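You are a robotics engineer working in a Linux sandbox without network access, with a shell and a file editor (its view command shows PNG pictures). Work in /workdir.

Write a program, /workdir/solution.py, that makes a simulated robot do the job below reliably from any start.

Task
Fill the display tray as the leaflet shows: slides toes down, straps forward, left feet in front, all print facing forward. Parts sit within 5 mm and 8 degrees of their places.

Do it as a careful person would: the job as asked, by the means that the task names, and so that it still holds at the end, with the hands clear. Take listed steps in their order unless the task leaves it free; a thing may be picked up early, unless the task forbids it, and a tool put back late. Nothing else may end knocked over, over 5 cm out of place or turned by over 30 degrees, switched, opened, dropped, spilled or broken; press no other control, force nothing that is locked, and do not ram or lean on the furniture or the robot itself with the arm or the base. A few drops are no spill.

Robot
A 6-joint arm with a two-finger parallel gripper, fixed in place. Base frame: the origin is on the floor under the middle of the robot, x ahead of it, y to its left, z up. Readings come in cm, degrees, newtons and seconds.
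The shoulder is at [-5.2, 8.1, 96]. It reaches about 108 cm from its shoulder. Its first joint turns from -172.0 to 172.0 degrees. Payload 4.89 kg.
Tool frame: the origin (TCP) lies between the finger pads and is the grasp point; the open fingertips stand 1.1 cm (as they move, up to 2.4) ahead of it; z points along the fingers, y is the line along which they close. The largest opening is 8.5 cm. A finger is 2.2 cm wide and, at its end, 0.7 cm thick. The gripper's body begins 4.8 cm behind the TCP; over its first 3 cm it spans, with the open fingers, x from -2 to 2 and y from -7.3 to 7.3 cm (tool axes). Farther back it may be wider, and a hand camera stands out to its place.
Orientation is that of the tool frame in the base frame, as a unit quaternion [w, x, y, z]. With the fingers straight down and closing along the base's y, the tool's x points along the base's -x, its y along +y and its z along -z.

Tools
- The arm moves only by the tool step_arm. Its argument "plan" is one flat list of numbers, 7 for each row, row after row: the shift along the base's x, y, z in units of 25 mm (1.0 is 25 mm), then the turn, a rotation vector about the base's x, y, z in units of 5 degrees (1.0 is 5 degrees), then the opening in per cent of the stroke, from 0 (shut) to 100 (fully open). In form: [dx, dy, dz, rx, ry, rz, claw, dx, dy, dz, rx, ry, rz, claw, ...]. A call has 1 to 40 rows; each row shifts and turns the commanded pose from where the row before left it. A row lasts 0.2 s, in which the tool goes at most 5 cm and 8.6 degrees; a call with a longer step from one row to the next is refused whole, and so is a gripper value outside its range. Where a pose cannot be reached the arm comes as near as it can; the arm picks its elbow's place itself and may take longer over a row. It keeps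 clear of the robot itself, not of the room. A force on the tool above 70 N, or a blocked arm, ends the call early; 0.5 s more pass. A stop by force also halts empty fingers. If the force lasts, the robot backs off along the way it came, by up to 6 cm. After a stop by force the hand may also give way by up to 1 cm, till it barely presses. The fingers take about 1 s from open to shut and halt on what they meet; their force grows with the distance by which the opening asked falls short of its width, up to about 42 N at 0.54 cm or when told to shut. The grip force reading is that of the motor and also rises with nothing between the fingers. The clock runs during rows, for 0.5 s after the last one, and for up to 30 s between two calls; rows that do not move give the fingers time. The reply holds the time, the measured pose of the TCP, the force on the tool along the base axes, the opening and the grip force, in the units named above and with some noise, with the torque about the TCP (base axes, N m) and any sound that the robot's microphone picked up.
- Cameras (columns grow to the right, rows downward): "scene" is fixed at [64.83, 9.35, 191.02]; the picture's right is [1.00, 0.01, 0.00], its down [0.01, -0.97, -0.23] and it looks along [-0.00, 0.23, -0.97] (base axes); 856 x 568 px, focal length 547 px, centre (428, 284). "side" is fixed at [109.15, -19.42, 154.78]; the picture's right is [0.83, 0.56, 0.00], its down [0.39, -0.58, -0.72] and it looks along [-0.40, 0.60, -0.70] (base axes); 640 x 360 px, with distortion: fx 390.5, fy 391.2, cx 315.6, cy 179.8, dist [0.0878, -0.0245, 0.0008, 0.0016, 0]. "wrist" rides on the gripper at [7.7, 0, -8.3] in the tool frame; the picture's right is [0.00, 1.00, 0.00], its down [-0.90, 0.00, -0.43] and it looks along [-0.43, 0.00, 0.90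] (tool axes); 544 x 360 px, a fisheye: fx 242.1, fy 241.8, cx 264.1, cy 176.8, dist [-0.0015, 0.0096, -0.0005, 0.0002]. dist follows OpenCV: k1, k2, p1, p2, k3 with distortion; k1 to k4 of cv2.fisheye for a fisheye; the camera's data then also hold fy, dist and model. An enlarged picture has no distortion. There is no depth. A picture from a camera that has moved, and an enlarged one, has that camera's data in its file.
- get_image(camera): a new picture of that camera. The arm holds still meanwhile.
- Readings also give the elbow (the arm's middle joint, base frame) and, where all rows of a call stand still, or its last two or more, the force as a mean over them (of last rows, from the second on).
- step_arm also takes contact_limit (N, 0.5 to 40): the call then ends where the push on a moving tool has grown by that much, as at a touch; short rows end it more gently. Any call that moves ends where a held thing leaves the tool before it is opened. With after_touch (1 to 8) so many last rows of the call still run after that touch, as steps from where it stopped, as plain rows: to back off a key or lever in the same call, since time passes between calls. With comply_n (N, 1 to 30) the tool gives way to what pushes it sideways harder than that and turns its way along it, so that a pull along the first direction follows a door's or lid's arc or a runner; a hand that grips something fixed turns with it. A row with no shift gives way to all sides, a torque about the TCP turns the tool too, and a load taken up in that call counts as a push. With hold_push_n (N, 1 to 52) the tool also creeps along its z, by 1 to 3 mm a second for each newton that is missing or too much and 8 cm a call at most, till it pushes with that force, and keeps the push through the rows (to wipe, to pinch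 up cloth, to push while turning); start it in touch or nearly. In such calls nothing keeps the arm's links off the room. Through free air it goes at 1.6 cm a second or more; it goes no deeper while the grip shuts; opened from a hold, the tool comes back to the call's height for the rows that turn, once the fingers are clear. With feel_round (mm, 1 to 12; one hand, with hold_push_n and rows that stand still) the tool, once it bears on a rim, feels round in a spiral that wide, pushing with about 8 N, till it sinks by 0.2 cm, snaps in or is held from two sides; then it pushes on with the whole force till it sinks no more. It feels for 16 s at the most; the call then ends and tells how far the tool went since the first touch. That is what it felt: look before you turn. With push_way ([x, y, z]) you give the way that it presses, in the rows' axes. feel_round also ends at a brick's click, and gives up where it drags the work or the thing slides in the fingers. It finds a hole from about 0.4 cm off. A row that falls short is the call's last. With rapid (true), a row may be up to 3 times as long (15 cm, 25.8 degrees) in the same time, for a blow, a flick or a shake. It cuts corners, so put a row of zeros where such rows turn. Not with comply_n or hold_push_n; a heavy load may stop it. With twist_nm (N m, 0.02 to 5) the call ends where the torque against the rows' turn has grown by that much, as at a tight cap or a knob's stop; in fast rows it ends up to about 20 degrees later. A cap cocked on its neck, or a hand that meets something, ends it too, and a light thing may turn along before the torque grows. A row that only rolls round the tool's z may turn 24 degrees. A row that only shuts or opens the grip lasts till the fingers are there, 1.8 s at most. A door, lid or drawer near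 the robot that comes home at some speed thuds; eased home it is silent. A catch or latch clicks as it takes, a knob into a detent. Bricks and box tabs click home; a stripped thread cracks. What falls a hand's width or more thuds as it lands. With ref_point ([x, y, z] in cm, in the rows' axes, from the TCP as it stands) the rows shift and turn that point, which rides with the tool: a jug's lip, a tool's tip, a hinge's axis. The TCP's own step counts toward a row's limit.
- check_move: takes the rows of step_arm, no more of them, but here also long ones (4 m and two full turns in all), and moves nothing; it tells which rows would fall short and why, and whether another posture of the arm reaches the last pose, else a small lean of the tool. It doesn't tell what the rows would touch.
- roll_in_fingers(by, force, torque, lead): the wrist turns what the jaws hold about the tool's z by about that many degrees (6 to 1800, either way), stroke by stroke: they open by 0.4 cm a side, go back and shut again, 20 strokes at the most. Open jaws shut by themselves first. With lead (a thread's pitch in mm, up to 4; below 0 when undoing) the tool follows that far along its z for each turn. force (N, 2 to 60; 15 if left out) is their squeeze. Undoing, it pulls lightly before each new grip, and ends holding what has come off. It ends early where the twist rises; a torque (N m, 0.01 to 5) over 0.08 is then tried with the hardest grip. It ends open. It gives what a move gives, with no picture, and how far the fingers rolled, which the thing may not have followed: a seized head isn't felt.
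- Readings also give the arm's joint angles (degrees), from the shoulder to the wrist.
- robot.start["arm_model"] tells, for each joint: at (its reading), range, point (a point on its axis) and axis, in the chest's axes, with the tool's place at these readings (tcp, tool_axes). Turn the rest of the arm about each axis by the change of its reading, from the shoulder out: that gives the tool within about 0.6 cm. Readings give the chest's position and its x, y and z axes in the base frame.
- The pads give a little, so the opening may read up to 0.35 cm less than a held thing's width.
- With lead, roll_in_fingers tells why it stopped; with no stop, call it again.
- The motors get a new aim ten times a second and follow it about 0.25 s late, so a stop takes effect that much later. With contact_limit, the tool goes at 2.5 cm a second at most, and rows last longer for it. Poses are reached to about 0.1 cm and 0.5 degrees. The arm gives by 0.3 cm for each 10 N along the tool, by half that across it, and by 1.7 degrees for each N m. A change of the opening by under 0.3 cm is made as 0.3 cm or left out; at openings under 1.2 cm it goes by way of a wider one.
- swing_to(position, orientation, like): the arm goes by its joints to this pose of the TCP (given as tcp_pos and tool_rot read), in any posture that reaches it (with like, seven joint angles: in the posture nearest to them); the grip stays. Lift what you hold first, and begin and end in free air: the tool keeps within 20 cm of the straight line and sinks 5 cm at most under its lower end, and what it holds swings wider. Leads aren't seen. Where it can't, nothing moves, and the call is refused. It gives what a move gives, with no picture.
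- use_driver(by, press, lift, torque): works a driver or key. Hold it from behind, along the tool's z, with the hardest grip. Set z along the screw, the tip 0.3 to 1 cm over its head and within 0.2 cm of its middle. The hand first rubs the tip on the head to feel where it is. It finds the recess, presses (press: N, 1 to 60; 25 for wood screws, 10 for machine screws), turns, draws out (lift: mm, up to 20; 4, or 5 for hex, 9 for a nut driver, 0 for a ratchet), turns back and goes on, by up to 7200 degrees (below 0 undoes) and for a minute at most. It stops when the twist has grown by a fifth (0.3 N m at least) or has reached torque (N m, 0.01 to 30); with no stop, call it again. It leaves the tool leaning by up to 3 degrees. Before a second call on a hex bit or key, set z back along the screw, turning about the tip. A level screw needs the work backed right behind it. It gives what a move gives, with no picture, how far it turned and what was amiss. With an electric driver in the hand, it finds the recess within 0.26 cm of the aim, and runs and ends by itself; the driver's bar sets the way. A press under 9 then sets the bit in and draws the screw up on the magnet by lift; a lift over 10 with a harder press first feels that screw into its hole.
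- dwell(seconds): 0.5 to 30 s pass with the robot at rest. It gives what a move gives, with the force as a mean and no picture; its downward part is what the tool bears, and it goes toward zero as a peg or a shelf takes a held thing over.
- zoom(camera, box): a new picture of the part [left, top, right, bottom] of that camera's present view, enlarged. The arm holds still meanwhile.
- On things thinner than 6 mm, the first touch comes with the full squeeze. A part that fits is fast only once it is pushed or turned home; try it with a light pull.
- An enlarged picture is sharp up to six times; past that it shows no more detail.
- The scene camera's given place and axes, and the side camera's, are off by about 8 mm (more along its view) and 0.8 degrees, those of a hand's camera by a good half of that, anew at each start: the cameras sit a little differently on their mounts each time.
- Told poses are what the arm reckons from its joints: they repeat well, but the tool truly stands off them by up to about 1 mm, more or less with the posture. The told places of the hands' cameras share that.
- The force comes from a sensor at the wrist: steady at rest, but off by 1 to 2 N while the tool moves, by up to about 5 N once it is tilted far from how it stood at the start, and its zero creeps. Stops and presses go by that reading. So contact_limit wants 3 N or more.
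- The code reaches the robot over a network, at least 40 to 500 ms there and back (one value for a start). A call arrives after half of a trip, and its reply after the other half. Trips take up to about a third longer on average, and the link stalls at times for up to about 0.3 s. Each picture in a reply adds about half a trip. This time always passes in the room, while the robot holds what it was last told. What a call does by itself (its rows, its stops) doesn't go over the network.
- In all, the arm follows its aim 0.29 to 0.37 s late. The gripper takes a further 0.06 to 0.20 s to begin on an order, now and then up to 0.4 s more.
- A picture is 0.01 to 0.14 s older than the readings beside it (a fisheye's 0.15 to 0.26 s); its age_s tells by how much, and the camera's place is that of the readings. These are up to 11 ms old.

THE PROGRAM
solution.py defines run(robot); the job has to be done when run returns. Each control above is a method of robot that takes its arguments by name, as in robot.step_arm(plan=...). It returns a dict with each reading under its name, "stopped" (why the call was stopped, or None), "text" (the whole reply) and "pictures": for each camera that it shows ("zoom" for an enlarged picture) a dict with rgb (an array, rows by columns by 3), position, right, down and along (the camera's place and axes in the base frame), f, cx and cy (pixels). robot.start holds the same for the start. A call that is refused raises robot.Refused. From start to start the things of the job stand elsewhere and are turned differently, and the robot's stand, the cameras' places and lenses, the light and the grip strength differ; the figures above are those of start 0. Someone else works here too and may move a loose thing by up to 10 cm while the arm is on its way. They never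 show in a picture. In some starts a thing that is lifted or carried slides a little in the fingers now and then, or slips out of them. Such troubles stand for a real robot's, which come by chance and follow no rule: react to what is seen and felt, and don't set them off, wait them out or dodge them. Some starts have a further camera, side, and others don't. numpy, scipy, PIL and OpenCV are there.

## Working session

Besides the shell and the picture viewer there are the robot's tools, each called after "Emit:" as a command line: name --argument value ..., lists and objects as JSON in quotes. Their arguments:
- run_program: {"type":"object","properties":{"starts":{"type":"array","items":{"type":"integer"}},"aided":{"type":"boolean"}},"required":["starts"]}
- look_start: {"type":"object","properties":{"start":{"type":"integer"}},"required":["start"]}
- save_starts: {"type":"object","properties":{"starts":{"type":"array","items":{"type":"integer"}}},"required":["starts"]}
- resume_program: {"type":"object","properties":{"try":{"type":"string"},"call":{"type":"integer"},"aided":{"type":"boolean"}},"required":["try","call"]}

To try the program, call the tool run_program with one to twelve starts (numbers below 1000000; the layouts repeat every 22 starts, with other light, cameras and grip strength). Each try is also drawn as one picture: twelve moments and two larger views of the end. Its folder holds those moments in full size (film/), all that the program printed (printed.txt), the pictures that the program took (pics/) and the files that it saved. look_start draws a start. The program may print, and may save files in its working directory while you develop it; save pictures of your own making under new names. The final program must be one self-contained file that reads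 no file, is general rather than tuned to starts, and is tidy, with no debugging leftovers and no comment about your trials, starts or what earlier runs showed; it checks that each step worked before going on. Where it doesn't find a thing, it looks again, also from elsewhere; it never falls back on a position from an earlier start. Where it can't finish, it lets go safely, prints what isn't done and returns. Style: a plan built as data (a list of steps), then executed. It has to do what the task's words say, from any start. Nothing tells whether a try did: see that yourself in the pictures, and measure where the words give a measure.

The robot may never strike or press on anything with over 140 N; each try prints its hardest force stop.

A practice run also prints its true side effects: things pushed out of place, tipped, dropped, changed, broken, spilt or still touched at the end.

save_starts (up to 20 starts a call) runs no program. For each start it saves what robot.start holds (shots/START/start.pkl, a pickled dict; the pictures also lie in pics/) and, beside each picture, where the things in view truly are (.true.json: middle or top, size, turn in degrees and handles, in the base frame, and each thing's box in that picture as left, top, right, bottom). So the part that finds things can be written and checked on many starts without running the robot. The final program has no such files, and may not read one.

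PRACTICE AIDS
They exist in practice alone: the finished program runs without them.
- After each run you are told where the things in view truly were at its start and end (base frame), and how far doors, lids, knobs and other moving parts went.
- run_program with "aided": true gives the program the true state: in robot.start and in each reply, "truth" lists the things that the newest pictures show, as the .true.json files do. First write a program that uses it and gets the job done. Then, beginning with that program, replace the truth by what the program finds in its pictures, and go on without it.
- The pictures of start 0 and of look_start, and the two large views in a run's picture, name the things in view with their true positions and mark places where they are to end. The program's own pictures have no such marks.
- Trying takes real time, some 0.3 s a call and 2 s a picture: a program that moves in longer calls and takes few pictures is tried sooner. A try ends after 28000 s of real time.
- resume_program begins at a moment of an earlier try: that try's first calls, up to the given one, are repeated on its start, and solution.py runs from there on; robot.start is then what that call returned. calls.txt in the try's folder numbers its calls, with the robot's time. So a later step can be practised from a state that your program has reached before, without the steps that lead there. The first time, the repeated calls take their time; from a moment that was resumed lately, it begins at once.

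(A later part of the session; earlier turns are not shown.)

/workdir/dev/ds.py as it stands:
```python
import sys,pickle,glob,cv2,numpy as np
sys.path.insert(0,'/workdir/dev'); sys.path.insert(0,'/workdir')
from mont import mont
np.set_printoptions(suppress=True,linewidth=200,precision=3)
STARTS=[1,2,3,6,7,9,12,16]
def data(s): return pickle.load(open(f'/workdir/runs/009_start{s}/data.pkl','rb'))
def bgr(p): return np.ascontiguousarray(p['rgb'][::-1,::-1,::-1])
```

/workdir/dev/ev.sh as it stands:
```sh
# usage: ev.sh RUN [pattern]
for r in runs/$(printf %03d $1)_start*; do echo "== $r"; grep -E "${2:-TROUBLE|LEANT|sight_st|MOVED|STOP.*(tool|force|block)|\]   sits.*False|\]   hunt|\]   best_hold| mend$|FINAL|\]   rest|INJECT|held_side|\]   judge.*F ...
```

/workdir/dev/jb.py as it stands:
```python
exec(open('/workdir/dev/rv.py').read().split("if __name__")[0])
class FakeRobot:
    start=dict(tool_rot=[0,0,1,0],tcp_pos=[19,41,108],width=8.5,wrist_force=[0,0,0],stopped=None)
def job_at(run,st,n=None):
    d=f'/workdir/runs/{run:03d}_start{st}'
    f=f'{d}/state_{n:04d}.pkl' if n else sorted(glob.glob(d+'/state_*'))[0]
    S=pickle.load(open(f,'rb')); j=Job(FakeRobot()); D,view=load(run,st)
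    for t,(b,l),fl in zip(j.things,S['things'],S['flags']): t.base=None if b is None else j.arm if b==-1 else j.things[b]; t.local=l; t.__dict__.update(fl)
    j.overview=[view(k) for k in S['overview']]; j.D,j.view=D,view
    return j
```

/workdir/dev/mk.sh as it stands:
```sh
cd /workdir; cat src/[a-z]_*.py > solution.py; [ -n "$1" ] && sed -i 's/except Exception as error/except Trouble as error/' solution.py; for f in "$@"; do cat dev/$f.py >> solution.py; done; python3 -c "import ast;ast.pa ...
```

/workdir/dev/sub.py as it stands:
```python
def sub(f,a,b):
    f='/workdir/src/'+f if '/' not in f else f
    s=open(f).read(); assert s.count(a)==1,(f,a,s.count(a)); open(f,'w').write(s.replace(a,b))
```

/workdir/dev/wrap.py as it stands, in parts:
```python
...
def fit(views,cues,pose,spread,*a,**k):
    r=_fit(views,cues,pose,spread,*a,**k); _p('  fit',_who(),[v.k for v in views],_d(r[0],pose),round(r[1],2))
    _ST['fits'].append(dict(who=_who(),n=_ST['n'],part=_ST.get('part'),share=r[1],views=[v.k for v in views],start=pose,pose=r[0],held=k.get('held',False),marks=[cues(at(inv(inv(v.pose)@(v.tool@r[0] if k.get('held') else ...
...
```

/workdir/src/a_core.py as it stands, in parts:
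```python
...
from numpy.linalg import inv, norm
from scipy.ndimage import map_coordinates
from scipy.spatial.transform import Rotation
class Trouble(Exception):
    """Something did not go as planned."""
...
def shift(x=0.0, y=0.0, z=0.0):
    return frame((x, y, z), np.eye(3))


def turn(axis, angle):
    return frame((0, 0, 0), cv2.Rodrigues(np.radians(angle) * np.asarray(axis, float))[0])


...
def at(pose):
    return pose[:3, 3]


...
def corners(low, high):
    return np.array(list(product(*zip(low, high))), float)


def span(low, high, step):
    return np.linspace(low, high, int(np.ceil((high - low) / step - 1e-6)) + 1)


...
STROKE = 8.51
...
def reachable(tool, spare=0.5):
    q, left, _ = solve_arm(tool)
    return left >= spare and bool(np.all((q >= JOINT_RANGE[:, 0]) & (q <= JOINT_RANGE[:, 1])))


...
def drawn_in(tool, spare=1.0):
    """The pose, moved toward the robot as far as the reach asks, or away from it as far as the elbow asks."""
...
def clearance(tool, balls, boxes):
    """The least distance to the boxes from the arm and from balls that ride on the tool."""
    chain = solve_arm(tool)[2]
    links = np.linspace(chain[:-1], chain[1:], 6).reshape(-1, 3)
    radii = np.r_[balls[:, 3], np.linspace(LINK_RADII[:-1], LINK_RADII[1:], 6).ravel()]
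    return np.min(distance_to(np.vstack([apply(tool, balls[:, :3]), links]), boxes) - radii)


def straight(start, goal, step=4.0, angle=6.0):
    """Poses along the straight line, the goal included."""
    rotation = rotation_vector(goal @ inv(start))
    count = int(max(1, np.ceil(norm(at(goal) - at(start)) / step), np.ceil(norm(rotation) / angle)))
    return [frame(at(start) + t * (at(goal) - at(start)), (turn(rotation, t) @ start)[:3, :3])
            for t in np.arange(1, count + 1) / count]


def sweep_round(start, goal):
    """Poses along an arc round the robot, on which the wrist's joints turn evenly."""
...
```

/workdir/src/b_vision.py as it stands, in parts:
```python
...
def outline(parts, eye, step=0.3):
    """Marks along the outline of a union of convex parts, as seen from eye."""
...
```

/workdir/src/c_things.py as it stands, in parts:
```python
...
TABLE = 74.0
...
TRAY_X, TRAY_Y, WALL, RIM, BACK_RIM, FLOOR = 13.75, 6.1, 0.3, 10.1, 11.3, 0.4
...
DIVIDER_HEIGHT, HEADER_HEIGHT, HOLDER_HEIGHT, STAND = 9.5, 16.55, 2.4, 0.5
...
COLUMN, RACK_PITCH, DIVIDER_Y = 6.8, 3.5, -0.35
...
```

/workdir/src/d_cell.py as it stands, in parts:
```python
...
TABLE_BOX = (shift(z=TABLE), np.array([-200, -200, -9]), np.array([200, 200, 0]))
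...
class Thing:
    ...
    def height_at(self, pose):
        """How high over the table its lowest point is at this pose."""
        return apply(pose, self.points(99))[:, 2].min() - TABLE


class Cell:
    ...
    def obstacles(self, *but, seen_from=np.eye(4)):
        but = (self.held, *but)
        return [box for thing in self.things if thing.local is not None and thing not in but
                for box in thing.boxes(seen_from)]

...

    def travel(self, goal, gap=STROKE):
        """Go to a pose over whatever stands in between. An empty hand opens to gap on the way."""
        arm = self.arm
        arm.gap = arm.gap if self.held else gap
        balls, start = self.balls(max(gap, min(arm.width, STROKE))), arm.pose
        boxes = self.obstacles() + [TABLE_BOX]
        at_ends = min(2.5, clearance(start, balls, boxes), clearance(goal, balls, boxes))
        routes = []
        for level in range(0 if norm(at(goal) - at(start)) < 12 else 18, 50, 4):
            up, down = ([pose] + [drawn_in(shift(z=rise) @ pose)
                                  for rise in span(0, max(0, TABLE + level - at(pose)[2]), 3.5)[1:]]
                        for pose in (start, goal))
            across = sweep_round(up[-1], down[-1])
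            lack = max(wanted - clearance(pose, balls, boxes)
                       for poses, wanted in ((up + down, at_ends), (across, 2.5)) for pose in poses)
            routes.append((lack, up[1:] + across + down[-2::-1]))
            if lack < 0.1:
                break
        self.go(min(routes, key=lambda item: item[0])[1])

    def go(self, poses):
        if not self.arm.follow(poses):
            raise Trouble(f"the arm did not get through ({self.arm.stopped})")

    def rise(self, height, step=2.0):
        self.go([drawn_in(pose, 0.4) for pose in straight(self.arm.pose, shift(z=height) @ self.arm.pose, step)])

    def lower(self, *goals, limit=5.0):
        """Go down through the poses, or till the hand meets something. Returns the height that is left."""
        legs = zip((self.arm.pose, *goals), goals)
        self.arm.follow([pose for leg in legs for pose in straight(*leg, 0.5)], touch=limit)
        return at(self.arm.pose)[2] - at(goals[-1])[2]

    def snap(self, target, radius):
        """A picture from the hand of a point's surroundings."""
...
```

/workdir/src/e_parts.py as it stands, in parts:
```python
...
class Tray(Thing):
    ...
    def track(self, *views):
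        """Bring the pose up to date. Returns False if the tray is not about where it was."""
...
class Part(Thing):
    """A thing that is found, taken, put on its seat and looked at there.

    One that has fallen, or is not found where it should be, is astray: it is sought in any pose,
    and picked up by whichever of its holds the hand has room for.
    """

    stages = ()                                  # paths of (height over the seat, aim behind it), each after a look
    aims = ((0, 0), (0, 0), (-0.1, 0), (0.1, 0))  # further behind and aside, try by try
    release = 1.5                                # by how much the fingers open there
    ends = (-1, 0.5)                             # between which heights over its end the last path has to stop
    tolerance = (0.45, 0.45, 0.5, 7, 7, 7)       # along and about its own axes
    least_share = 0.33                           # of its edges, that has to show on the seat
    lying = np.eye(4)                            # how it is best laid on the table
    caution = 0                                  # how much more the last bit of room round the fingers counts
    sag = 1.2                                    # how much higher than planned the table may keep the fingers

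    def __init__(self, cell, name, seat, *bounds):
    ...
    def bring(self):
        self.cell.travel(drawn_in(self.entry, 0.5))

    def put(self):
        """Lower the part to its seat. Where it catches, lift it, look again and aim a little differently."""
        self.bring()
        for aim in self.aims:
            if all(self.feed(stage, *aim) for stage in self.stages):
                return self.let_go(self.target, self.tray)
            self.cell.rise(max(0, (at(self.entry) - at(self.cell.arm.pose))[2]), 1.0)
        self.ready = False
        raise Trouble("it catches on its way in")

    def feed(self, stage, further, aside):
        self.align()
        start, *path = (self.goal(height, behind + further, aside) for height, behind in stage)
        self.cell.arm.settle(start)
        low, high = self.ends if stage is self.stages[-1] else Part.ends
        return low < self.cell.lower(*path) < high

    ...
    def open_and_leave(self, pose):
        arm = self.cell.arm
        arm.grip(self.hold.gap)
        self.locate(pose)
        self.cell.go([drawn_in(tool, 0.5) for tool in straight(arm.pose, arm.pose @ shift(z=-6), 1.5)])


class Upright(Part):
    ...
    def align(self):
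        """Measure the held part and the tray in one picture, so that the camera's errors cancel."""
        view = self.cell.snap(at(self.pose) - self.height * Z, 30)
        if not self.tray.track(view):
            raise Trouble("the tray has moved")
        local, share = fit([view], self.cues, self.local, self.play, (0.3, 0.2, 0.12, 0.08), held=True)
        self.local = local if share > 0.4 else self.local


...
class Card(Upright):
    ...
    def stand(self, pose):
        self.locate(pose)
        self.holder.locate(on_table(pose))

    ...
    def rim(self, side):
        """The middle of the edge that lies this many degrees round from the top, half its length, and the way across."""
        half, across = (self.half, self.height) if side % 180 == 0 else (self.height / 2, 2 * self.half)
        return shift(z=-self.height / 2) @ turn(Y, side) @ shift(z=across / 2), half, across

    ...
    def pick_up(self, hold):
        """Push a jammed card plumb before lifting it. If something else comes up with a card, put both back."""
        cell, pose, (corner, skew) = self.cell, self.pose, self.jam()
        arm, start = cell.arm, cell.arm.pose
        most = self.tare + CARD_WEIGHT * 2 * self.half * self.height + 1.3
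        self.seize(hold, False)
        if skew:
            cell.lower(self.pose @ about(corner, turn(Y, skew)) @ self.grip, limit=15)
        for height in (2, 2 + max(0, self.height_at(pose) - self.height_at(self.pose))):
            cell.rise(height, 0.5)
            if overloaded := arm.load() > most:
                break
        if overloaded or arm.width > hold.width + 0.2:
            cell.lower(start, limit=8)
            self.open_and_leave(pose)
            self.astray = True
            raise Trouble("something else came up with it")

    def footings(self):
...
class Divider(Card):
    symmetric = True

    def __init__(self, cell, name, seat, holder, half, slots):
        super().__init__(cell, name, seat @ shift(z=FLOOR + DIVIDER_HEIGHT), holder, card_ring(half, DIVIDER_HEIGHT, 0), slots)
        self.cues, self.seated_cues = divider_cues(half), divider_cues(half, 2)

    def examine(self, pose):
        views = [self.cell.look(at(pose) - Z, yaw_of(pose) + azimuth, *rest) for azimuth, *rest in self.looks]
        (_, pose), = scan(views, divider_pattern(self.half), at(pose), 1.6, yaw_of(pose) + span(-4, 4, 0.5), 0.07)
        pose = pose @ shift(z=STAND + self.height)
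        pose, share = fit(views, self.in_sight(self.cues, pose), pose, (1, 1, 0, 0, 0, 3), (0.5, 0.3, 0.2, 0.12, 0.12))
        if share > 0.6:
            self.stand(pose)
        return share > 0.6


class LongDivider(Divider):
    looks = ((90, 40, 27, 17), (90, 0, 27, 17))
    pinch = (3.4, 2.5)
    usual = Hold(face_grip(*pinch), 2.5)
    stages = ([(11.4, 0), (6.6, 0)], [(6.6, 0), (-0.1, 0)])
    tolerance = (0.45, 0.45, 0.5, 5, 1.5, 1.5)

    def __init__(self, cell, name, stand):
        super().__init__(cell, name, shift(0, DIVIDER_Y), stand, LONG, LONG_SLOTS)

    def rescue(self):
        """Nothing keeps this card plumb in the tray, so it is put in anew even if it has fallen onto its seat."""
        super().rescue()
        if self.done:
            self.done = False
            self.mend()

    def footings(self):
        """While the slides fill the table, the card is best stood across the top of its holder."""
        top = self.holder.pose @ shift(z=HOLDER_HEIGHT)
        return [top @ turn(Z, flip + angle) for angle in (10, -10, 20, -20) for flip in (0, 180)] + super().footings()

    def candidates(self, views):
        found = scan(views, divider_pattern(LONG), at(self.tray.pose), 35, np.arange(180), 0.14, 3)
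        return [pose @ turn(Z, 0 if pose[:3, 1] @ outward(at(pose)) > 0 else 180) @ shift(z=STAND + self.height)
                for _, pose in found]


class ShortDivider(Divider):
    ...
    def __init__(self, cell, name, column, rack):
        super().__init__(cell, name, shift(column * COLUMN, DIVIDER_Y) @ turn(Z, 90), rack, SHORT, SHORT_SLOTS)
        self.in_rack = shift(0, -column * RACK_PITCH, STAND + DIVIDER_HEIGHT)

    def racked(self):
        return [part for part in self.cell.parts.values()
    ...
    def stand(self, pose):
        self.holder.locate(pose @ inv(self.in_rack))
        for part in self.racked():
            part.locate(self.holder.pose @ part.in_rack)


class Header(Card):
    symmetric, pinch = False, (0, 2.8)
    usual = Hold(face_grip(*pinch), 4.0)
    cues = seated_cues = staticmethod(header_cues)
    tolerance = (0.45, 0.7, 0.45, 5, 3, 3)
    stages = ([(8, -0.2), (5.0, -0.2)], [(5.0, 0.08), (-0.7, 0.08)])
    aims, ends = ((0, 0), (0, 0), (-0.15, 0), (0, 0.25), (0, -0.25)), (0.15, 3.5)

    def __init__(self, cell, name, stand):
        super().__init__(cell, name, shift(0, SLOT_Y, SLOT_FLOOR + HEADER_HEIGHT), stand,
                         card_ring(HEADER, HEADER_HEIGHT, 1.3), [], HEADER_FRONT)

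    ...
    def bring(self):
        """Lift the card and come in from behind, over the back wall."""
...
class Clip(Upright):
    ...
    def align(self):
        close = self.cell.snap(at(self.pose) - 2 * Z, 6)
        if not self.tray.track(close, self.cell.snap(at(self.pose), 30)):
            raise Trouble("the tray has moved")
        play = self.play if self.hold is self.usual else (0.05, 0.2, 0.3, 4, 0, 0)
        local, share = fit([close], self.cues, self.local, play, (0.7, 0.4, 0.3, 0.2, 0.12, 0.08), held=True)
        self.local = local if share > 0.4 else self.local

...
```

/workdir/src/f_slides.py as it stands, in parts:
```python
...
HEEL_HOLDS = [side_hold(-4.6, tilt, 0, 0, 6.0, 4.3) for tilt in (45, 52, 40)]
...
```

```bash
cd /workdir; cp -r src old/src_v10; rm -f /tmp/held.pkl; cat > /tmp/ed.py <<'P'
exec(open('/workdir/dev/sub.py').read())
# travel
s=open('/workdir/src/d_cell.py').read()
a=s.index("    def travel(self"); b=s.index("    def go(self")
s=s[:a]+'''    def travel(self, goal, gap=STROKE):
        """Go to a pose over whatever stands in between, carrying things low. An empty hand opens to gap on the way."""
        arm = self.arm
        arm.gap = arm.gap if self.held else gap
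        floor = 0 if norm(at(goal) - at(arm.pose)) < 12 else 4.5 if self.held else 13.5
        balls = self.balls(max(gap, min(arm.width, STROKE)))
        boxes = self.obstacles() + [(shift(z=TABLE + floor), *TABLE_BOX[1:])]

        def raised(pose, lift):
            return drawn_in(shift(z=lift) @ pose) if lift else pose

        def least_lift(pose):
            return next((lift for lift in span(0, 40, 1) if clearance(raised(pose, lift), balls, boxes) > 2.4), 20)

        stations = [arm.pose] + sweep_round(arm.pose, goal)
        lifts = maximum_filter1d([least_lift(pose) for pose in stations], 7)
        up, down = ([raised(stations[k], lift) for lift in span(0, lifts[k], 3.5)[:-1]] for k in (0, -1))
        self.go((up + [raised(*pair) for pair in zip(stations, lifts)] + down[::-1])[1:])

'''+s[b:]
open('/workdir/src/d_cell.py','w').write(s)
sub('a_core.py','import map_coordinates','import map_coordinates, maximum_filter1d')
sub('d_cell.py','def lower(self, *goals, limit=5.0):','def lower(self, *goals, limit=5.0, step=0.5):')
sub('d_cell.py','straight(*leg, 0.5)','straight(*leg, step)')
# put
sub('e_parts.py','''            self.cell.rise(max(0, (at(self.entry) - at(self.cell.arm.pose))[2]), 1.0)
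        self.ready = False
        raise Trouble("it catches on its way in")
''','''            self.back_out()
        self.ready = False
        raise Trouble("it catches on its way in")

    def back_out(self):
        self.cell.rise(max(0, (at(self.entry) - at(self.cell.arm.pose))[2]), 1.0)
''')
sub('e_parts.py','return low < self.cell.lower(*path) < high','return low < self.cell.lower(*path, step=self.pace) < high')
sub('e_parts.py','''    release = 1.5 ''','''    pace = 0.5                                   # of each row on these paths
    release = 1.5 ''')
sub('e_parts.py','''        view = self.cell.snap(at(self.pose) - self.height * Z, 30)
        if not self.tray.track(view):
            raise Trouble("the tray has moved")
        local, share = fit([view], self.cues, self.local, self.play, (0.3, 0.2, 0.12, 0.08), held=True)
        self.local = local if share > 0.4 else self.local
''','''        view = self.cell.snap(at(self.pose) - self.height * Z, 30)
        if not self.tray.track(view):
            raise Trouble("the tray has moved")
        local, share = fit([view], self.held_cues, self.local, self.play, (0.3, 0.2, 0.12, 0.08), held=True)
        self.local = local if share > 0.4 else self.local
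''')
sub('e_parts.py','''            cell.lower(start, limit=8)
            self.open_and_leave(pose)
            self.astray = True
            raise Trouble("something else came up with it")
''','''            self.put_back(start)

    def put_back(self, tool):
        self.cell.lower(tool, limit=8)
        self.open_and_leave(self.pose)
        self.astray = True
        raise Trouble("something else came up with it")
''')
sub('e_parts.py','''    symmetric = True

    def __init__(self, cell, name, seat, holder, half, slots):''','''    symmetric, pace = True, 0.25
    play = (0.05, 0.2, 0.05, 0.7, 0.3, 0.7)

    def __init__(self, cell, name, seat, holder, half, slots):''')
sub('e_parts.py','''        if share > 0.6:
            self.stand(pose)
        return share > 0.6
''','''        if share > 0.6:
            self.stand(pose)
        return share > 0.6

    def held_cues(self, eye):
        return [("hues", outline([corners((-self.half, -0.15, -self.height), (self.half, 0.15, 0))], eye))]

    def feed(self, stage, *aim):
        if stage is self.stages[0]:
            self.square()
        return super().feed(stage, *aim)

    def square(self):
        """Press the lower edge across a corner of the tray's rim. That sets right a card that has turned in the fingers."""
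        self.align()
        cell, tool = self.cell, self.tray.pose @ self.squaring @ shift(z=RIM + self.height) @ self.grip
        above, entry = shift(z=2.3) @ tool, self.entry
        cell.go([shift(z=(at(above) - at(entry))[2]) @ entry, above])
        cell.lower(shift(z=-0.45) @ tool, limit=16, step=self.pace)
        cell.go([above, shift(z=(at(above) - at(entry))[2]) @ entry, entry])

    def back_out(self):
        """A card that is wedged takes the tray with it."""
        tool = self.cell.arm.pose
        super().back_out()
        if not self.tray.track(self.cell.snap(at(self.pose) - self.height * Z, 30)):
            self.put_back(tool)
''')
sub('e_parts.py','''    stages = ([(11.4, 0), (6.6, 0)], [(6.6, 0), (-0.1, 0)])
''','''    stages = ([(11.4, 0), (6.6, 0)], [(6.6, 0), (-0.1, 0)])
    squaring = shift(3.05, -2.1) @ turn(Z, 20)
''')
sub('e_parts.py','''        self.in_rack = shift(0, -column * RACK_PITCH, STAND + DIVIDER_HEIGHT)
''','''        self.in_rack = shift(0, -column * RACK_PITCH, STAND + DIVIDER_HEIGHT)
        self.squaring = shift(10.6 * (column or 1), -2.95) @ turn(Z, 90 - 45 * (column or 1))
''')
sub('e_parts.py','cues = seated_cues = staticmethod(header_cues)','cues = seated_cues = held_cues = staticmethod(header_cues)')
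P
python3 /tmp/ed.py; grep -n "cell.lower(start" -B12 -A3 src/e_parts.py | head -5; sed -n '/def pick_up(self, hold):/,/def footings/p' src/e_parts.py | tail -28
```

```text
    def costs(self):
        """A jammed card is taken near its high end."""
        pull = 0.5 if self.jam()[1] else 0
        return [hold.cost - pull * at(self.pose @ hold.pose)[2] for hold in self.holds]

    def pick_up(self, hold):
        """Push a jammed card plumb before lifting it. If something else comes up with a card, put both back."""
        cell, pose, (corner, skew) = self.cell, self.pose, self.jam()
        arm, start = cell.arm, cell.arm.pose
        most = self.tare + CARD_WEIGHT * 2 * self.half * self.height + 1.3
        self.seize(hold, False)
        if skew:
            cell.lower(self.pose @ about(corner, turn(Y, skew)) @ self.grip, limit=15)
        for height in (2, 2 + max(0, self.height_at(pose) - self.height_at(self.pose))):
            cell.rise(height, 0.5)
            if overloaded := arm.load() > most:
                break
        if overloaded or arm.width > hold.width + 0.2:
            self.put_back(start)

    def put_back(self, tool):
        self.cell.lower(tool, limit=8)
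        self.open_and_leave(self.pose)
        self.astray = True
        raise Trouble("something else came up with it")

    def footings(self):
```

```bash
cd /workdir; cat > /tmp/ed.py <<'P'
exec(open('/workdir/dev/sub.py').read())
sub('e_parts.py','''        cell, tool = self.cell, self.tray.pose @ self.squaring @ shift(z=RIM + self.height) @ self.grip
        above, entry = shift(z=2.3) @ tool, self.entry
        cell.go([shift(z=(at(above) - at(entry))[2]) @ entry, above])
        cell.lower(shift(z=-0.45) @ tool, limit=16, step=self.pace)
        cell.go([above, shift(z=(at(above) - at(entry))[2]) @ entry, entry])
''','''        tool = self.tray.pose @ self.squaring @ shift(z=RIM + self.height) @ self.grip
        self.cell.travel(drawn_in(shift(z=2.8) @ tool, 0.5))
        self.cell.lower(shift(z=-0.45) @ tool, limit=16, step=self.pace)
        self.bring()
''')
P
python3 /tmp/ed.py; cat dev/rv.py | head -40; cat > /tmp/t.py <<'P'
exec(open('/workdir/dev/jb.py').read())
import time
j=job_at(46,138,336)
print([ (p.name,p.base is j.arm) for p in j.parts.values() if p.base is j.arm])
P
python3 /tmp/t.py; grep -n "^\[33[0-9]\|^\[34[0-2]" runs/046_start138/log.txt | cut -c1-200
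```

```text
# usage: rv.py RUN START cols scale crop k k k ...   (views, with the overlays of the last fit using them)
exec(open('/workdir/dev/lib.py').read())
import pickle
from mont import mont
def load(run,start):
    d=f'/workdir/runs/{int(run):03d}_start{start}'
    D=pickle.load(open(d+'/dev.pkl','rb')); fs=sorted(glob.glob(d+'/pics/*_zoom.png'),key=lambda f:int(f.split('/')[-1].split('_')[0]))
    fs=fs[len(fs)-len(D['views']):]
    cam=Camera(*D['cam'][:2]); sc=Camera(*D['cam'][2:])
    def view(k):
        m=D['views'][k]; pic=dict(m['pic'],rgb=cv2.imread(fs[k])[...,::-1])
        v=View(pic,sc) if m['tool'] is None else View(pic,cam,m['tool'],m['gap']); v.m=m; return v
    return D,view
if __name__=='__main__':
    run,start,cols,sc,crop=sys.argv[1:6]; D,view=load(run,start); ims=[]
    for a in sys.argv[6:]:
        plain=a.endswith('p'); k=int(a.rstrip('p')); v=view(k); items=[]; last={}
        for f in D['fits']:
            if k in f['views']: last[f['who']]=f
        for f in ([] if plain else last.values()):
            items.append((lambda eye,f=f:f['marks'][f['views'].index(k)],v.tool@f['pose'] if f['held'] else f['pose']))
        im=show(v,items,float(sc),int(crop) if items else None); cv2.putText(im,f"{k} n{v.m['n']}",(5,20),0,0.6,(0,255,255),2); ims.append(im)
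    mont(ims,'/workdir/v/a.png',int(cols))
[('orange left slide', True)]
360:[330 709s]   scan examine<find orange [(0.91, [19.9, 89.9], 130)]
361:[330 709s]   fit examine<find [91] [-0.02  0.31  0.    0.    0.    4.38] 0.26
362:[330 709s]   fit examine<find [91] [ 0.12 -0.35  0.    0.    0.   -0.63] 0.47
363:[330 709s]   fit examine<find [91] [-0.   -0.    0.    0.    0.   -0.04] 0.47
364:[330 709s]   choose_hold take<advance heel 0
365:[332 717s]   fit take<advance [92] [-0.16 -0.04  0.    0.    0.    0.57] 0.51
366:[333 720s]   lower take<advance left 0.03 off [-0.01 -0.03 -0.06 -0.02 -0.08 -0.13] F [ 2.1   0.69 -1.46] w 6.0
367:[334 723s]   grip seize<take 0.0 -> 2.55
368:[336 725s]    held orange left- centre err [ 0.06  0.13 -0.04] tilt err 1
369:[336 725s]   fit fitted<sight [93] [-0.05  0.14  0.01  1.17 -0.02  0.67] 0.9
370:[337 728s]    STOP row  10: the held thing left the tool; the commanded pose is now the m [1.6, 0.9, -1.6] w 0.0
371:[337 728s] TROUBLE ('it is not in the fingers',) follow<go
372:[338 729s] TROUBLE ('it is not in the fingers',) follow<grip
373:[339 730s]   grip note_loss<recover 1.5 -> 1.47
374:[342 742s]   fit track<find [94] [ 0.01 -0.13  0.    0.    0.   -0.12] 0.79
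375:[342 742s]   fit track<find [94] [ 0.   -0.09  0.    0.    0.    0.16] 0.72
376:[342 742s]   fit track<find [94] [-0.01  0.04  0.    0.    0.    0.28] 0.71
```

```bash
cd /workdir; sh dev/mk.sh; head -12 dev/lib.py; cat > /tmp/t.py <<'P'
exec(open('/workdir/dev/jb.py').read())
import time
def test(run,st,n):
    j=job_at(run,st,n); p=j.held
    if not p: return
    j.arm.pose=[v for v in j.D['views'] if v['n']<=n][-1]['tool'] if 'slide' in p.name else None
    if j.arm.pose is None: return
    j.arm.width=2.5; j.arm.gap=0; p.hold=HEEL_HOLDS[0]
    if not p.ready: return
    out=[]; j.go=lambda poses: out.extend(poses)
    t=time.time(); j.travel(drawn_in(p.entry,.5)); t=time.time()-t
    print(p.name,f'{t:.2f}s',len(out),' '.join(f"{p.height_at(o@p.local):.0f}/{clearance(o,j.balls(2.5),j.obstacles()):.0f}{'' if reachable(o) else '!'}" for o in out))
for f in sorted(glob.glob('/workdir/runs/046_start138/state_*')): test(46,138,int(f[-8:-4]))
for f in sorted(glob.glob('/workdir/runs/046_start140/state_*')): test(46,140,int(f[-8:-4]))
P
python3 /tmp/t.py
```

```text
import sys,glob
sys.path.insert(0,'/workdir/dev')
exec(''.join(open(f).read() for f in sorted(glob.glob('/workdir/src/[a-z]_*.py'))))
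from ds import *
import json,time
def truth(s): return json.load(open(f'/workdir/shots/{s}/pics/000_scene.true.json'))['things']
def tpose(t,z=None): c=t['centre']; return shift(c[0],c[1],74 if z is None else c[2]+z)@turn(Z,t['yaw'])
def th(T,n): return [t for t in T if n in t['name']]
def diff(a,b): d=inv(b)@a; return np.r_[at(d),rotation_vector(d)].round(2)
def views(s,err=None):
    D=data(s); cam=Camera(); sc=Camera(); V={}
    for d in D: V.setdefault(d['tag'],[]).append(View(d['pic'],sc) if d['tag']=='scene' else View(d['pic'],cam,d['tool'],8.5))
green right slide 0.27s 31 9/6 12/6 15/6 18/6 19/5 19/3 19/3 20/3 20/3 20/4 20/5 19/5 19/5 18/5 17/5 16/5 13/3 13/3 14/2 14/2 14/3 14/3 15/3 15/4 16/5 17/5 17/5 16/5 17/6 17/6 16/5
orange right slide 0.23s 29 8/4 10/4 12/4 13/3 13/3 13/3 13/3 14/3 14/4 14/4 13/3 14/4 14/4 14/3 14/3 15/3 15/3 15/3 15/3 16/3 16/3 16/3 16/3 17/3 18/4 18/4 19/5 19/4 16/2
purple right slide 0.45s 33 5/3 8/5 8/4 9/5 10/6 12/6 13/5 13/4 13/3 14/3 15/5 16/4 17/4 17/3 17/3 18/3 18/3 19/3 19/4 20/4 19/4 20/4 19/4 20/4 20/4 20/5 21/5 21/5 21/5 22/6 21/6 19/4 16/2
pink right slide 0.23s 30 8/7 9/8 9/8 9/6 9/5 10/5 11/5 12/4 13/4 13/3 13/3 13/3 13/3 14/4 14/4 16/5 17/4 17/3 17/3 18/3 18/3 19/3 19/4 20/4 20/4 20/5 20/5 21/6 19/4 16/1
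pink left slide 0.20s 27 9/3 12/3 12/3 13/3 14/3 14/3 15/3 15/3 15/3 15/3 15/4 16/4 15/4 15/4 14/3 14/4 13/3 13/3 14/3 14/4 14/4 14/4 15/5 14/4 15/4 15/4 16/4
orange left slide 0.26s 30 8/19 8/19 9/18 9/16 9/14 9/11 8/9 10/7 16/7 17/6 19/5 19/4 19/3 19/3 19/3 19/3 19/4 20/4 20/4 19/4 19/4 20/5 19/5 19/5 17/5 17/4 15/3 15/3 15/4 16/4
green right slide 0.32s 30 9/7 12/7 15/7 18/7 19/6 19/4 19/3 20/3 20/3 20/3 21/3 21/4 21/4 21/5 20/4 19/4 18/4 19/5 18/5 17/5 16/5 16/4 15/4 16/5 17/5 16/5 16/5 16/5 17/6 16/5
purple right slide 0.29s 31 8/5 8/4 10/5 13/7 13/5 13/4 13/3 14/3 15/4 17/5 17/4 17/3 17/2 17/2 17/2 18/3 18/3 18/3 18/3 19/4 19/4 18/4 18/5 16/5 14/4 15/4 15/5 15/4 15/4 16/4 16/5
pink right slide 0.32s 32 8/5 8/4 9/4 19/7 19/6 19/4 20/3 20/2 20/3 20/3 20/3 20/3 20/4 20/4 20/4 20/4 19/4 19/5 19/4 18/3 18/3 19/3 19/4 20/4 19/4 20/4 21/5 21/5 20/5 21/6 19/4 16/1
orange right slide 0.31s 30 9/6 13/7 18/6 19/5 19/4 19/3 20/3 20/3 20/3 20/3 20/3 20/3 21/3 21/4 21/5 20/5 19/5 19/4 19/5 17/4 18/4 17/3 18/3 18/3 19/4 19/4 20/5 20/5 18/3 16/2
pink left slide 0.17s 30 8/4 11/5 11/4 12/3 12/3 12/2 12/2 13/2 13/2 13/3 13/3 13/3 13/3 13/3 13/3 14/3 14/3 14/4 14/4 14/3 14/4 15/4 15/5 15/4 15/5 15/5 15/4 16/5 15/4 16/4
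green left slide 0.23s 32 9/4 12/5 12/4 12/3 13/2 15/4 15/4 15/3 15/3 16/3 16/3 16/3 16/4 16/4 15/3 15/3 16/4 16/4 15/3 15/4 16/4 15/3 16/4 15/3 16/4 15/3 15/3 16/3 17/3 17/3 18/3 16/2
purple left slide 0.06s 21 8/11 8/12 8/11 8/10 8/10 8/10 8/10 9/10 8/9 8/8 9/7 9/6 11/5 12/4 12/3 13/3 14/4 16/6 17/5 17/4 16/4
orange left slide 0.25s 32 8/18 9/18 9/17 9/15 9/13 9/11 8/8 15/7 17/7 18/6 19/4 19/4 19/3 19/3 19/3 19/4 19/4 19/3 19/3 19/3 19/4 20/4 19/4 20/4 20/5 20/4 21/5 21/5 21/6 21/6 19/4 16/1
```

```bash
cd /workdir; sh dev/mk.sh wrap
```

```text
(no output)
```

Emit:
run_program --starts '[115,122,138,139,142]' --aided true

```text
start 115: the program ran to its end; ended at 1269 s after 530 calls; force stops 0; side effects: none; picture: runs/048_start115/film.png
truly, at the start (base frame, cm): display tray middle [47.8, 54.5, 79.6], turned -47.0 degrees; long divider middle [39.9, 46.5, 79.2], turned -51.0 degrees; short divider middle [74.1, 25.0, 79.2], turned 18.0 degrees; short divider middle [75.2, 21.7, 79.2], turned 18.0 degrees; short divider middle [76.3, 18.4, 79.2], turned 18.0 degrees; pink left-foot toddler slide middle [26.1, 60.7, 76.4], turned -44.0 degrees; pink right-foot toddler slide middle [73.4, 37.7, 76.4], turned 134.0 degrees; pink size clip middle [35.5, 41.6, 77.1], turned -44.0 degrees; green left-foot toddler slide middle [54.4, 31.8, 76.4], turned -49.0 degrees; green right-foot toddler slide middle [38.7, 80.9, 76.4], turned -36.0 degrees; green size clip middle [27.6, 49.3, 77.1], turned -44.0 degrees; orange left-foot toddler slide middle [17.6, 78.5, 76.4], turned 138.0 degrees; orange right-foot toddler slide middle [65.9, 44.0, 76.4], turned -48.0 degrees; orange size clip middle [39.4, 37.8, 77.1], turned -44.0 degrees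; purple left-foot toddler slide middle [60.8, 25.1, 76.4], turned 140.0 degrees; purple right-foot toddler slide middle [18.6, 64.5, 76.4], turned -47.0 degrees
truly, at the end (base frame, cm): display tray middle [48.4, 55.2, 79.6], turned -49.0 degrees; long divider middle [48.2, 54.9, 79.1], turned -49.0 degrees; short divider middle [43.7, 60.0, 79.1], turned 40.0 degrees; short divider middle [48.2, 54.9, 79.1], turned 41.0 degrees; short divider middle [52.7, 49.8, 79.1], turned 41.0 degrees; pink left-foot toddler slide middle [39.4, 60.9, 81.9], turned 132.0 degrees; pink right-foot toddler slide middle [43.7, 64.5, 81.9], turned 131.0 degrees; pink size clip middle [37.3, 58.8, 83.0], turned -48.0 degrees; green left-foot toddler slide middle [43.9, 55.8, 81.9], turned 131.0 degrees; green right-foot toddler slide middle [48.2, 59.4, 81.9], turned 131.0 degrees; green size clip middle [41.8, 53.7, 83.0], turned -48.0 degrees; orange left-foot toddler slide middle [48.2, 50.7, 81.9], turned 131.0 degrees; orange right-foot toddler slide middle [52.3, 54.2, 81.9], turned 131.0 degrees; orange size clip middle [46.1, 48.8, 83.0], turned -48.0 degrees; purple left-foot toddler slide middle [52.7, 45.7, 81.9], turned 132.0 degrees; purple right-foot toddler slide middle [57.0, 49.3, 81.9], turned 130.0 degrees
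The tray is filled.

start 122: the program ran to its end; ended at 1161 s after 539 calls; force stops 0; side effects: none; picture: runs/048_start122/film.png
truly, at the start (base frame, cm): display tray middle [44.4, 64.8, 79.6], turned -44.0 degrees; long divider middle [37.5, 56.9, 79.2], turned -43.0 degrees; short divider middle [69.0, 34.1, 79.2], turned 43.0 degrees; short divider middle [71.4, 31.5, 79.2], turned 43.0 degrees; short divider middle [73.8, 28.9, 79.2], turned 43.0 degrees; pink left-foot toddler slide middle [22.3, 71.0, 76.4], turned -42.0 degrees; pink right-foot toddler slide middle [72.9, 47.8, 76.4], turned 135.0 degrees; pink size clip middle [31.6, 52.6, 77.1], turned -47.0 degrees; green left-foot toddler slide middle [50.0, 43.1, 76.4], turned -44.0 degrees; green right-foot toddler slide middle [28.6, 90.2, 76.4], turned -40.0 degrees; green size clip middle [24.1, 60.6, 77.1], turned -47.0 degrees; orange left-foot toddler slide middle [17.2, 95.5, 76.4], turned 119.0 degrees; orange right-foot toddler slide middle [63.9, 55.9, 76.4], turned -53.0 degrees; orange size clip middle [35.3, 48.5, 77.1], turned -47.0 degrees; purple left-foot toddler slide middle [56.6, 36.0, 76.4], turned 130.0 degrees; purple right-foot toddler slide middle [16.1, 76.7, 76.4], turned -42.0 degrees
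truly, at the end (base frame, cm): display tray middle [44.7, 65.3, 79.6], turned -46.0 degrees; long divider middle [44.5, 65.0, 79.1], turned -46.0 degrees; short divider middle [39.7, 69.9, 79.1], turned 44.0 degrees; short divider middle [44.4, 65.0, 79.1], turned 44.0 degrees; short divider middle [49.2, 60.2, 79.1], turned 43.0 degrees; pink left-foot toddler slide middle [35.5, 70.5, 81.9], turned 134.0 degrees; pink right-foot toddler slide middle [39.5, 74.3, 81.9], turned 134.0 degrees; pink size clip middle [33.3, 68.3, 83.0], turned -46.0 degrees; green left-foot toddler slide middle [40.3, 65.6, 81.9], turned 134.0 degrees; green right-foot toddler slide middle [44.3, 69.4, 81.8], turned 134.0 degrees; green size clip middle [38.0, 63.6, 83.0], turned -46.0 degrees; orange left-foot toddler slide middle [45.0, 60.8, 81.9], turned 134.0 degrees; orange right-foot toddler slide middle [49.0, 64.7, 81.9], turned 134.0 degrees; orange size clip middle [42.8, 58.6, 83.0], turned -46.0 degrees; purple left-foot toddler slide middle [49.5, 56.2, 81.9], turned 135.0 degrees; purple right-foot toddler slide middle [53.7, 59.8, 81.9], turned 134.0 degrees
The tray is filled.

start 138: the program ran to its end; ended at 2047 s after 1028 calls; force stops 0; side effects: none; picture: runs/048_start138/film.png
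truly, at the start (base frame, cm): display tray middle [57.3, 70.9, 79.6], turned -51.0 degrees; long divider middle [46.5, 60.2, 79.2], turned -49.0 degrees; short divider middle [75.0, 33.6, 79.2], turned 24.0 degrees; short divider middle [76.4, 30.4, 79.2], turned 24.0 degrees; short divider middle [77.9, 27.2, 79.2], turned 24.0 degrees; pink left-foot toddler slide middle [34.2, 74.6, 76.4], turned -45.0 degrees; pink right-foot toddler slide middle [82.7, 50.0, 76.4], turned 130.0 degrees; pink size clip middle [43.0, 53.6, 77.1], turned -45.0 degrees; green left-foot toddler slide middle [61.5, 46.0, 76.4], turned -49.0 degrees; green right-foot toddler slide middle [42.4, 93.8, 76.4], turned -62.0 degrees; green size clip middle [35.2, 61.4, 77.1], turned -45.0 degrees; orange left-foot toddler slide middle [20.8, 90.1, 76.4], turned 118.0 degrees; orange right-foot toddler slide middle [75.4, 57.4, 76.4], turned -26.0 degrees; orange size clip middle [46.9, 49.7, 77.1], turned -45.0 degrees; purple left-foot toddler slide middle [66.3, 38.7, 76.4], turned 137.0 degrees; purple right-foot toddler slide middle [27.3, 80.9, 76.4], turned -45.0 degrees
truly, at the end (base frame, cm): display tray middle [54.6, 66.1, 79.6], turned -51.0 degrees; long divider middle [54.4, 65.9, 79.1], turned -51.0 degrees; short divider middle [50.0, 71.2, 79.1], turned 39.0 degrees; short divider middle [54.4, 65.9, 79.1], turned 39.0 degrees; short divider middle [58.7, 60.7, 79.1], turned 38.0 degrees; pink left-foot toddler slide middle [46.0, 72.1, 81.9], turned 129.0 degrees; pink right-foot toddler slide middle [49.9, 75.5, 81.8], turned 129.0 degrees; pink size clip middle [43.6, 70.2, 83.0], turned -51.0 degrees; green left-foot toddler slide middle [50.2, 67.0, 81.9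], turned 129.0 degrees; green right-foot toddler slide middle [54.2, 70.2, 81.8], turned 129.0 degrees; green size clip middle [47.9, 65.0, 83.0], turned -51.0 degrees; orange left-foot toddler slide middle [54.5, 61.8, 81.9], turned 129.0 degrees; orange right-foot toddler slide middle [58.6, 65.0, 81.8], turned 129.0 degrees; orange size clip middle [52.2, 59.8, 83.0], turned -51.0 degrees; purple left-foot toddler slide middle [58.9, 56.4, 81.9], turned 129.0 degrees; purple right-foot toddler slide middle [63.0, 59.6, 81.8], turned 129.0 degrees
Stopped (header: the hand has no room to take it). Not done: header, star, look over the tray, put right what has shifted.

start 139: the program ran to its end; ended at 1231 s after 563 calls; force stops 0; side effects: none; picture: runs/048_start139/film.png
truly, at the start (base frame, cm): display tray middle [64.5, 63.9, 79.6], turned -48.0 degrees; long divider middle [55.8, 55.0, 79.2], turned -56.0 degrees; short divider middle [83.1, 27.5, 79.2], turned 44.0 degrees; short divider middle [85.5, 25.0, 79.2], turned 44.0 degrees; short divider middle [88.0, 22.5, 79.2], turned 44.0 degrees; pink left-foot toddler slide middle [38.2, 65.7, 76.4], turned -44.0 degrees; pink right-foot toddler slide middle [90.7, 41.9, 76.4], turned 116.0 degrees; pink size clip middle [48.9, 50.0, 77.1], turned -48.0 degrees; green left-foot toddler slide middle [67.7, 40.0, 76.4], turned -47.0 degrees; green right-foot toddler slide middle [54.1, 90.6, 76.4], turned -22.0 degrees; green size clip middle [41.6, 58.2, 77.1], turned -48.0 degrees; orange left-foot toddler slide middle [37.9, 93.0, 76.4], turned 159.0 degrees; orange right-foot toddler slide middle [81.4, 50.9, 76.4], turned -47.0 degrees; orange size clip middle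 [52.6, 45.9, 77.1], turned -48.0 degrees; purple left-foot toddler slide middle [74.6, 30.2, 76.4], turned 144.0 degrees; purple right-foot toddler slide middle [35.7, 75.8, 76.4], turned -44.0 degrees
truly, at the end (base frame, cm): display tray middle [60.8, 59.7, 79.6], turned -49.0 degrees; long divider middle [60.6, 59.5, 79.1], turned -49.0 degrees; short divider middle [56.1, 64.6, 79.1], turned 40.0 degrees; short divider middle [60.6, 59.4, 79.1], turned 41.0 degrees; short divider middle [65.0, 54.4, 79.1], turned 41.0 degrees; pink left-foot toddler slide middle [51.9, 65.5, 81.9], turned 131.0 degrees; pink right-foot toddler slide middle [56.1, 69.1, 81.9], turned 131.0 degrees; pink size clip middle [49.7, 63.4, 83.0], turned -49.0 degrees; green left-foot toddler slide middle [56.2, 60.6, 81.9], turned 131.0 degrees; green right-foot toddler slide middle [60.5, 63.8, 81.8], turned 131.0 degrees; green size clip middle [54.1, 58.3, 83.0], turned -49.0 degrees; orange left-foot toddler slide middle [60.8, 55.4, 81.9], turned 131.0 degrees; orange right-foot toddler slide middle [64.9, 58.9, 81.9], turned 131.0 degrees; orange size clip middle [58.5, 53.3, 83.0], turned -49.0 degrees; purple left-foot toddler slide middle [65.1, 50.3, 81.8], turned 131.0 degrees; purple right-foot toddler slide middle [69.5, 53.6, 81.9], turned 131.0 degrees
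The tray is filled.

start 142: the program ran to its end; ended at 1323 s after 535 calls; force stops 0; side effects: none; picture: runs/048_start142/film.png
truly, at the start (base frame, cm): display tray middle [47.4, 68.4, 79.6], turned -44.0 degrees; long divider middle [37.5, 58.6, 79.2], turned -42.0 degrees; short divider middle [72.7, 36.1, 79.2], turned 44.0 degrees; short divider middle [75.1, 33.5, 79.2], turned 44.0 degrees; short divider middle [77.5, 31.0, 79.2], turned 44.0 degrees; pink left-foot toddler slide middle [22.7, 72.0, 76.4], turned -47.0 degrees; pink right-foot toddler slide middle [72.3, 48.8, 76.4], turned 152.0 degrees; pink size clip middle [32.5, 50.7, 77.1], turned -48.0 degrees; green left-foot toddler slide middle [50.9, 42.4, 76.4], turned -49.0 degrees; green right-foot toddler slide middle [34.5, 90.3, 76.4], turned -5.0 degrees; green size clip middle [25.1, 58.8, 77.1], turned -48.0 degrees; orange left-foot toddler slide middle [18.2, 94.0, 76.4], turned 132.0 degrees; orange right-foot toddler slide middle [63.9, 56.5, 76.4], turned -37.0 degrees; orange size clip middle [36.2, 46.6, 77.1], turned -48.0 degrees; purple left-foot toddler slide middle [60.6, 35.0, 76.4], turned 131.0 degrees; purple right-foot toddler slide middle [17.2, 78.1, 76.4], turned -49.0 degrees
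truly, at the end (base frame, cm): display tray middle [48.4, 69.5, 79.6], turned -43.0 degrees; long divider middle [48.1, 69.4, 79.1], turned -43.0 degrees; short divider middle [43.2, 74.0, 79.1], turned 47.0 degrees; short divider middle [48.1, 69.4, 79.1], turned 46.0 degrees; short divider middle [53.1, 64.7, 79.1], turned 47.0 degrees; pink left-foot toddler slide middle [39.1, 74.3, 81.8], turned 137.0 degrees; pink right-foot toddler slide middle [42.9, 78.3, 81.9], turned 137.0 degrees; pink size clip middle [36.9, 72.2, 83.0], turned -43.0 degrees; green left-foot toddler slide middle [43.9, 69.8, 81.9], turned 137.0 degrees; green right-foot toddler slide middle [47.9, 73.6, 81.9], turned 137.0 degrees; green size clip middle [41.9, 67.5, 83.0], turned -43.0 degrees; orange left-foot toddler slide middle [48.9, 65.1, 81.9], turned 137.0 degrees; orange right-foot toddler slide middle [52.7, 69.2, 81.9], turned 137.0 degrees; orange size clip middle [46.8, 62.9, 83.0], turned -43.0 degrees; purple left-foot toddler slide middle [53.9, 60.4, 81.9], turned 137.0 degrees; purple right-foot toddler slide middle [57.5, 64.6, 81.9], turned 137.0 degrees
The tray is filled.
```

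```bash
cd /workdir; sh dev/ev.sh 48 "TROUBLE|SLIP|LEANT|sight_st|MOVED|STOP.*(tool|force|block)|\]   sits.*False|\]   hunt|\]   best_hold| mend$|FINAL|\]   rest|held_side|END|Error|lower (feed|square).*left [1-9]" | cut -c1-170 | awk '/==/{n=0} n++<28'
```

```text
== runs/048_start115
[161 368s]    SLIP purple right slide [ 4.36 -0.06  4.92 -0.04] [ 4.19 -0.    5.35  0.87]
[207 493s]    MOVED green right-fo [ 31.9  80.1  76.4 -25.    0. ] from [ 38.7  80.9  76.4 -36.    0. ]
[207 493s] TROUBLE ('it has moved',) 
[530 1269s] FINAL -0.0+0.1/91 +0.1+0.1/90 -0.0+0.1/91 +0.1+0.1/90 -0.1+0.0/90 -0.1-0.2/90 -0.2+0.1/90 -0.1+0.2/90
[530 1269s] END cpu 46 rss 312
== runs/048_start122
[217 460s]    STOP row  4: the held thing left the tool; the commanded pose is now the me [-0.4, -0.1, -2.5] w 0.0
[217 460s] TROUBLE ('it is not in the fingers',) follow<go
[218 461s] TROUBLE ('it is not in the fingers',) follow<grip
[240 512s]   hunt  at [30.6  6.7  2.5] tilt 7 true 0 err [ 0.17  0.05 -0.1 ]
[539 1161s] FINAL +0.1+0.1/90 +0.1+0.1/90 +0.1+0.1/90 +0.2+0.1/91 +0.1+0.2/90 +0.0+0.2/90 -0.3+0.2/90 +0.0+0.2/90
[539 1161s] END cpu 55 rss 323
== runs/048_start138
[53 94s]    SLIP long divider [ 3.18 -0.    5.3   4.64] [3.38 0.04 4.99 1.39]
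[75 144s]    MOVED display tray [ 53.7  65.7  79.6 -51.    0. ] from [ 57.3  70.9  79.6 -51.    0. ]
[75 144s]    MOVED long divider [ 53.5  65.5  79.1 -51.    0. ] from [ 57.   70.6  79.1 -51.    0. ]
[198 415s] TROUBLE ('the arm did not get through (None)',) go<travel
[213 446s]   lower feed<feed left 3.77 off [-0.01  0.07 -3.77  0.1  -0.09  0.21] F [-0.1  0.8 -0.6] w 0.27
[338 752s]    SLIP pink left slide [4.62 0.25 4.59 0.89] [ 3.16  0.05  6.69 26.86]
[563 1243s]   lower feed<feed left 5.19 off [-0.   -0.76 -5.19 -2.61 -0.07 -0.19] F [0.1 1.5 1.5] w 0.27
[576 1259s]   lower feed<feed left 5.17 off [-0.03 -0.61 -5.17 -1.99 -0.12 -0.09] F [0.4 0.8 2.2] w 0.27
[589 1276s]   lower feed<feed left 5.19 off [-0.05 -0.75 -5.19 -2.45 -0.03  0.04] F [0.2 1.4 1.2] w 0.27
[602 1294s]   lower feed<feed left 5.18 off [-0.02 -0.85 -5.18 -2.61 -0.09 -0.16] F [-0.2  1.6  1.5] w 0.27
[603 1296s] TROUBLE ('it catches on its way in',) put<advance
[607 1304s]   held_side set_down<advance 0
[615 1323s]   sight_standing set_down<advance 0.04 true []
[635 1356s]   lower feed<feed left 5.20 off [-0.06 -0.75 -5.2  -2.52  0.4  -0.08] F [0.3 0.4 1.5] w 0.27
[648 1373s]   lower feed<feed left 5.23 off [-0.01 -0.5  -5.23 -1.8   0.31 -0.07] F [0.7 0.7 0.4] w 0.27
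[661 1390s]   lower feed<feed left 5.27 off [-0.03 -0.58 -5.27 -1.95 -0.    0.02] F [-0.4  0.6  1.3] w 0.27
[674 1407s]   lower feed<feed left 5.29 off [-0.03 -0.78 -5.29 -2.36 -0.07  0.28] F [0.  1.8 1.2] w 0.27
[675 1409s] TROUBLE ('it catches on its way in',) put<advance
[679 1418s]   held_side set_down<advance 0
[687 1437s]   sight_standing set_down<advance 0.11 true []
[708 1470s]   lower feed<feed left 5.26 off [-0.05 -0.48 -5.26 -1.89 -0.26 -0.04] F [-0.2  1.2  0.3] w 0.27
[734 1509s]   lower feed<feed left 5.21 off [-0.03 -0.58 -5.21 -2.1  -0.18 -0.  ] F [0.3 1.  0.9] w 0.27
[747 1526s]   lower feed<feed left 5.24 off [ 0.06 -0.49 -5.24 -1.39 -0.03  0.42] F [-0.5  1.2  1.6] w 0.27
[748 1528s] TROUBLE ('it catches on its way in',) put<advance
[752 1537s]   held_side set_down<advance 0
[760 1556s]   sight_standing set_down<advance 0.04 true []
[782 1591s]   lower feed<feed left 5.38 off [-0.   -0.56 -5.38 -1.75  0.16  0.15] F [0.3 0.6 0.6] w 0.27
== runs/048_start139
[79 144s]    MOVED display tray [ 60.4  59.2  79.6 -48.    0. ] from [ 64.5  63.9  79.6 -48.    0. ]
[79 144s]    MOVED long divider [ 60.   59.   79.1 -48.    0. ] from [ 64.2  63.7  79.1 -48.    0. ]
[225 467s]   rest set_down<advance [26.4  8.8  0. ] z [0. 0. 1.]
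[252 536s] TROUBLE ('the hand has no room to take it',) choose_hold<take
[274 583s]   hunt  at [-27.8  15.9   2.3] tilt 9 true 0 err [0.17 0.12 0.04]
[274 583s]   best_hold  cost 0.18 gap 6.0 tip [ 0.  -4.3 -0. ] way [ 0.    0.26 -0.97] world [ 0.25  0.22 -0.94] room 1.9
[279 606s]   rest set_down<advance [-27.6  11.1   0. ] z [0. 0. 1.]
[286 630s]    MOVED green right-fo [ 50.7  87.3  76.4 -47.    0. ] from [ 54.1  90.6  76.4 -22.    0. ]
[563 1231s] FINAL -0.0+0.2/90 +0.0+0.2/90 -0.3+0.2/90 +0.1+0.0/92 -0.1+0.3/90 -0.1+0.1/90 -0.3+0.2/91 +0.1+0.1/90
[563 1231s] END cpu 64 rss 323
== runs/048_start142
[80 169s]    STOP row  5: the held thing left the tool; the commanded pose is now the me [1.3, -0.2, -0.3] w 0.0
[80 169s] TROUBLE ('it is not in the fingers',) follow<go
[81 171s] TROUBLE ('it is not in the fingers',) follow<grip
[307 768s]    MOVED purple left-fo [ 56.2  31.3  76.4 132.    0. ] from [ 60.6  35.   76.4 131.    0. ]
[307 768s] TROUBLE ('it has moved',) 
[535 1323s] FINAL +0.1+0.3/91 +0.2+0.2/90 -0.1+0.3/90 +0.2+0.2/90 -0.0+0.2/90 -0.1+0.2/90 +0.0+0.2/90 -0.2+0.2/90
[535 1323s] END cpu 47 rss 311
```

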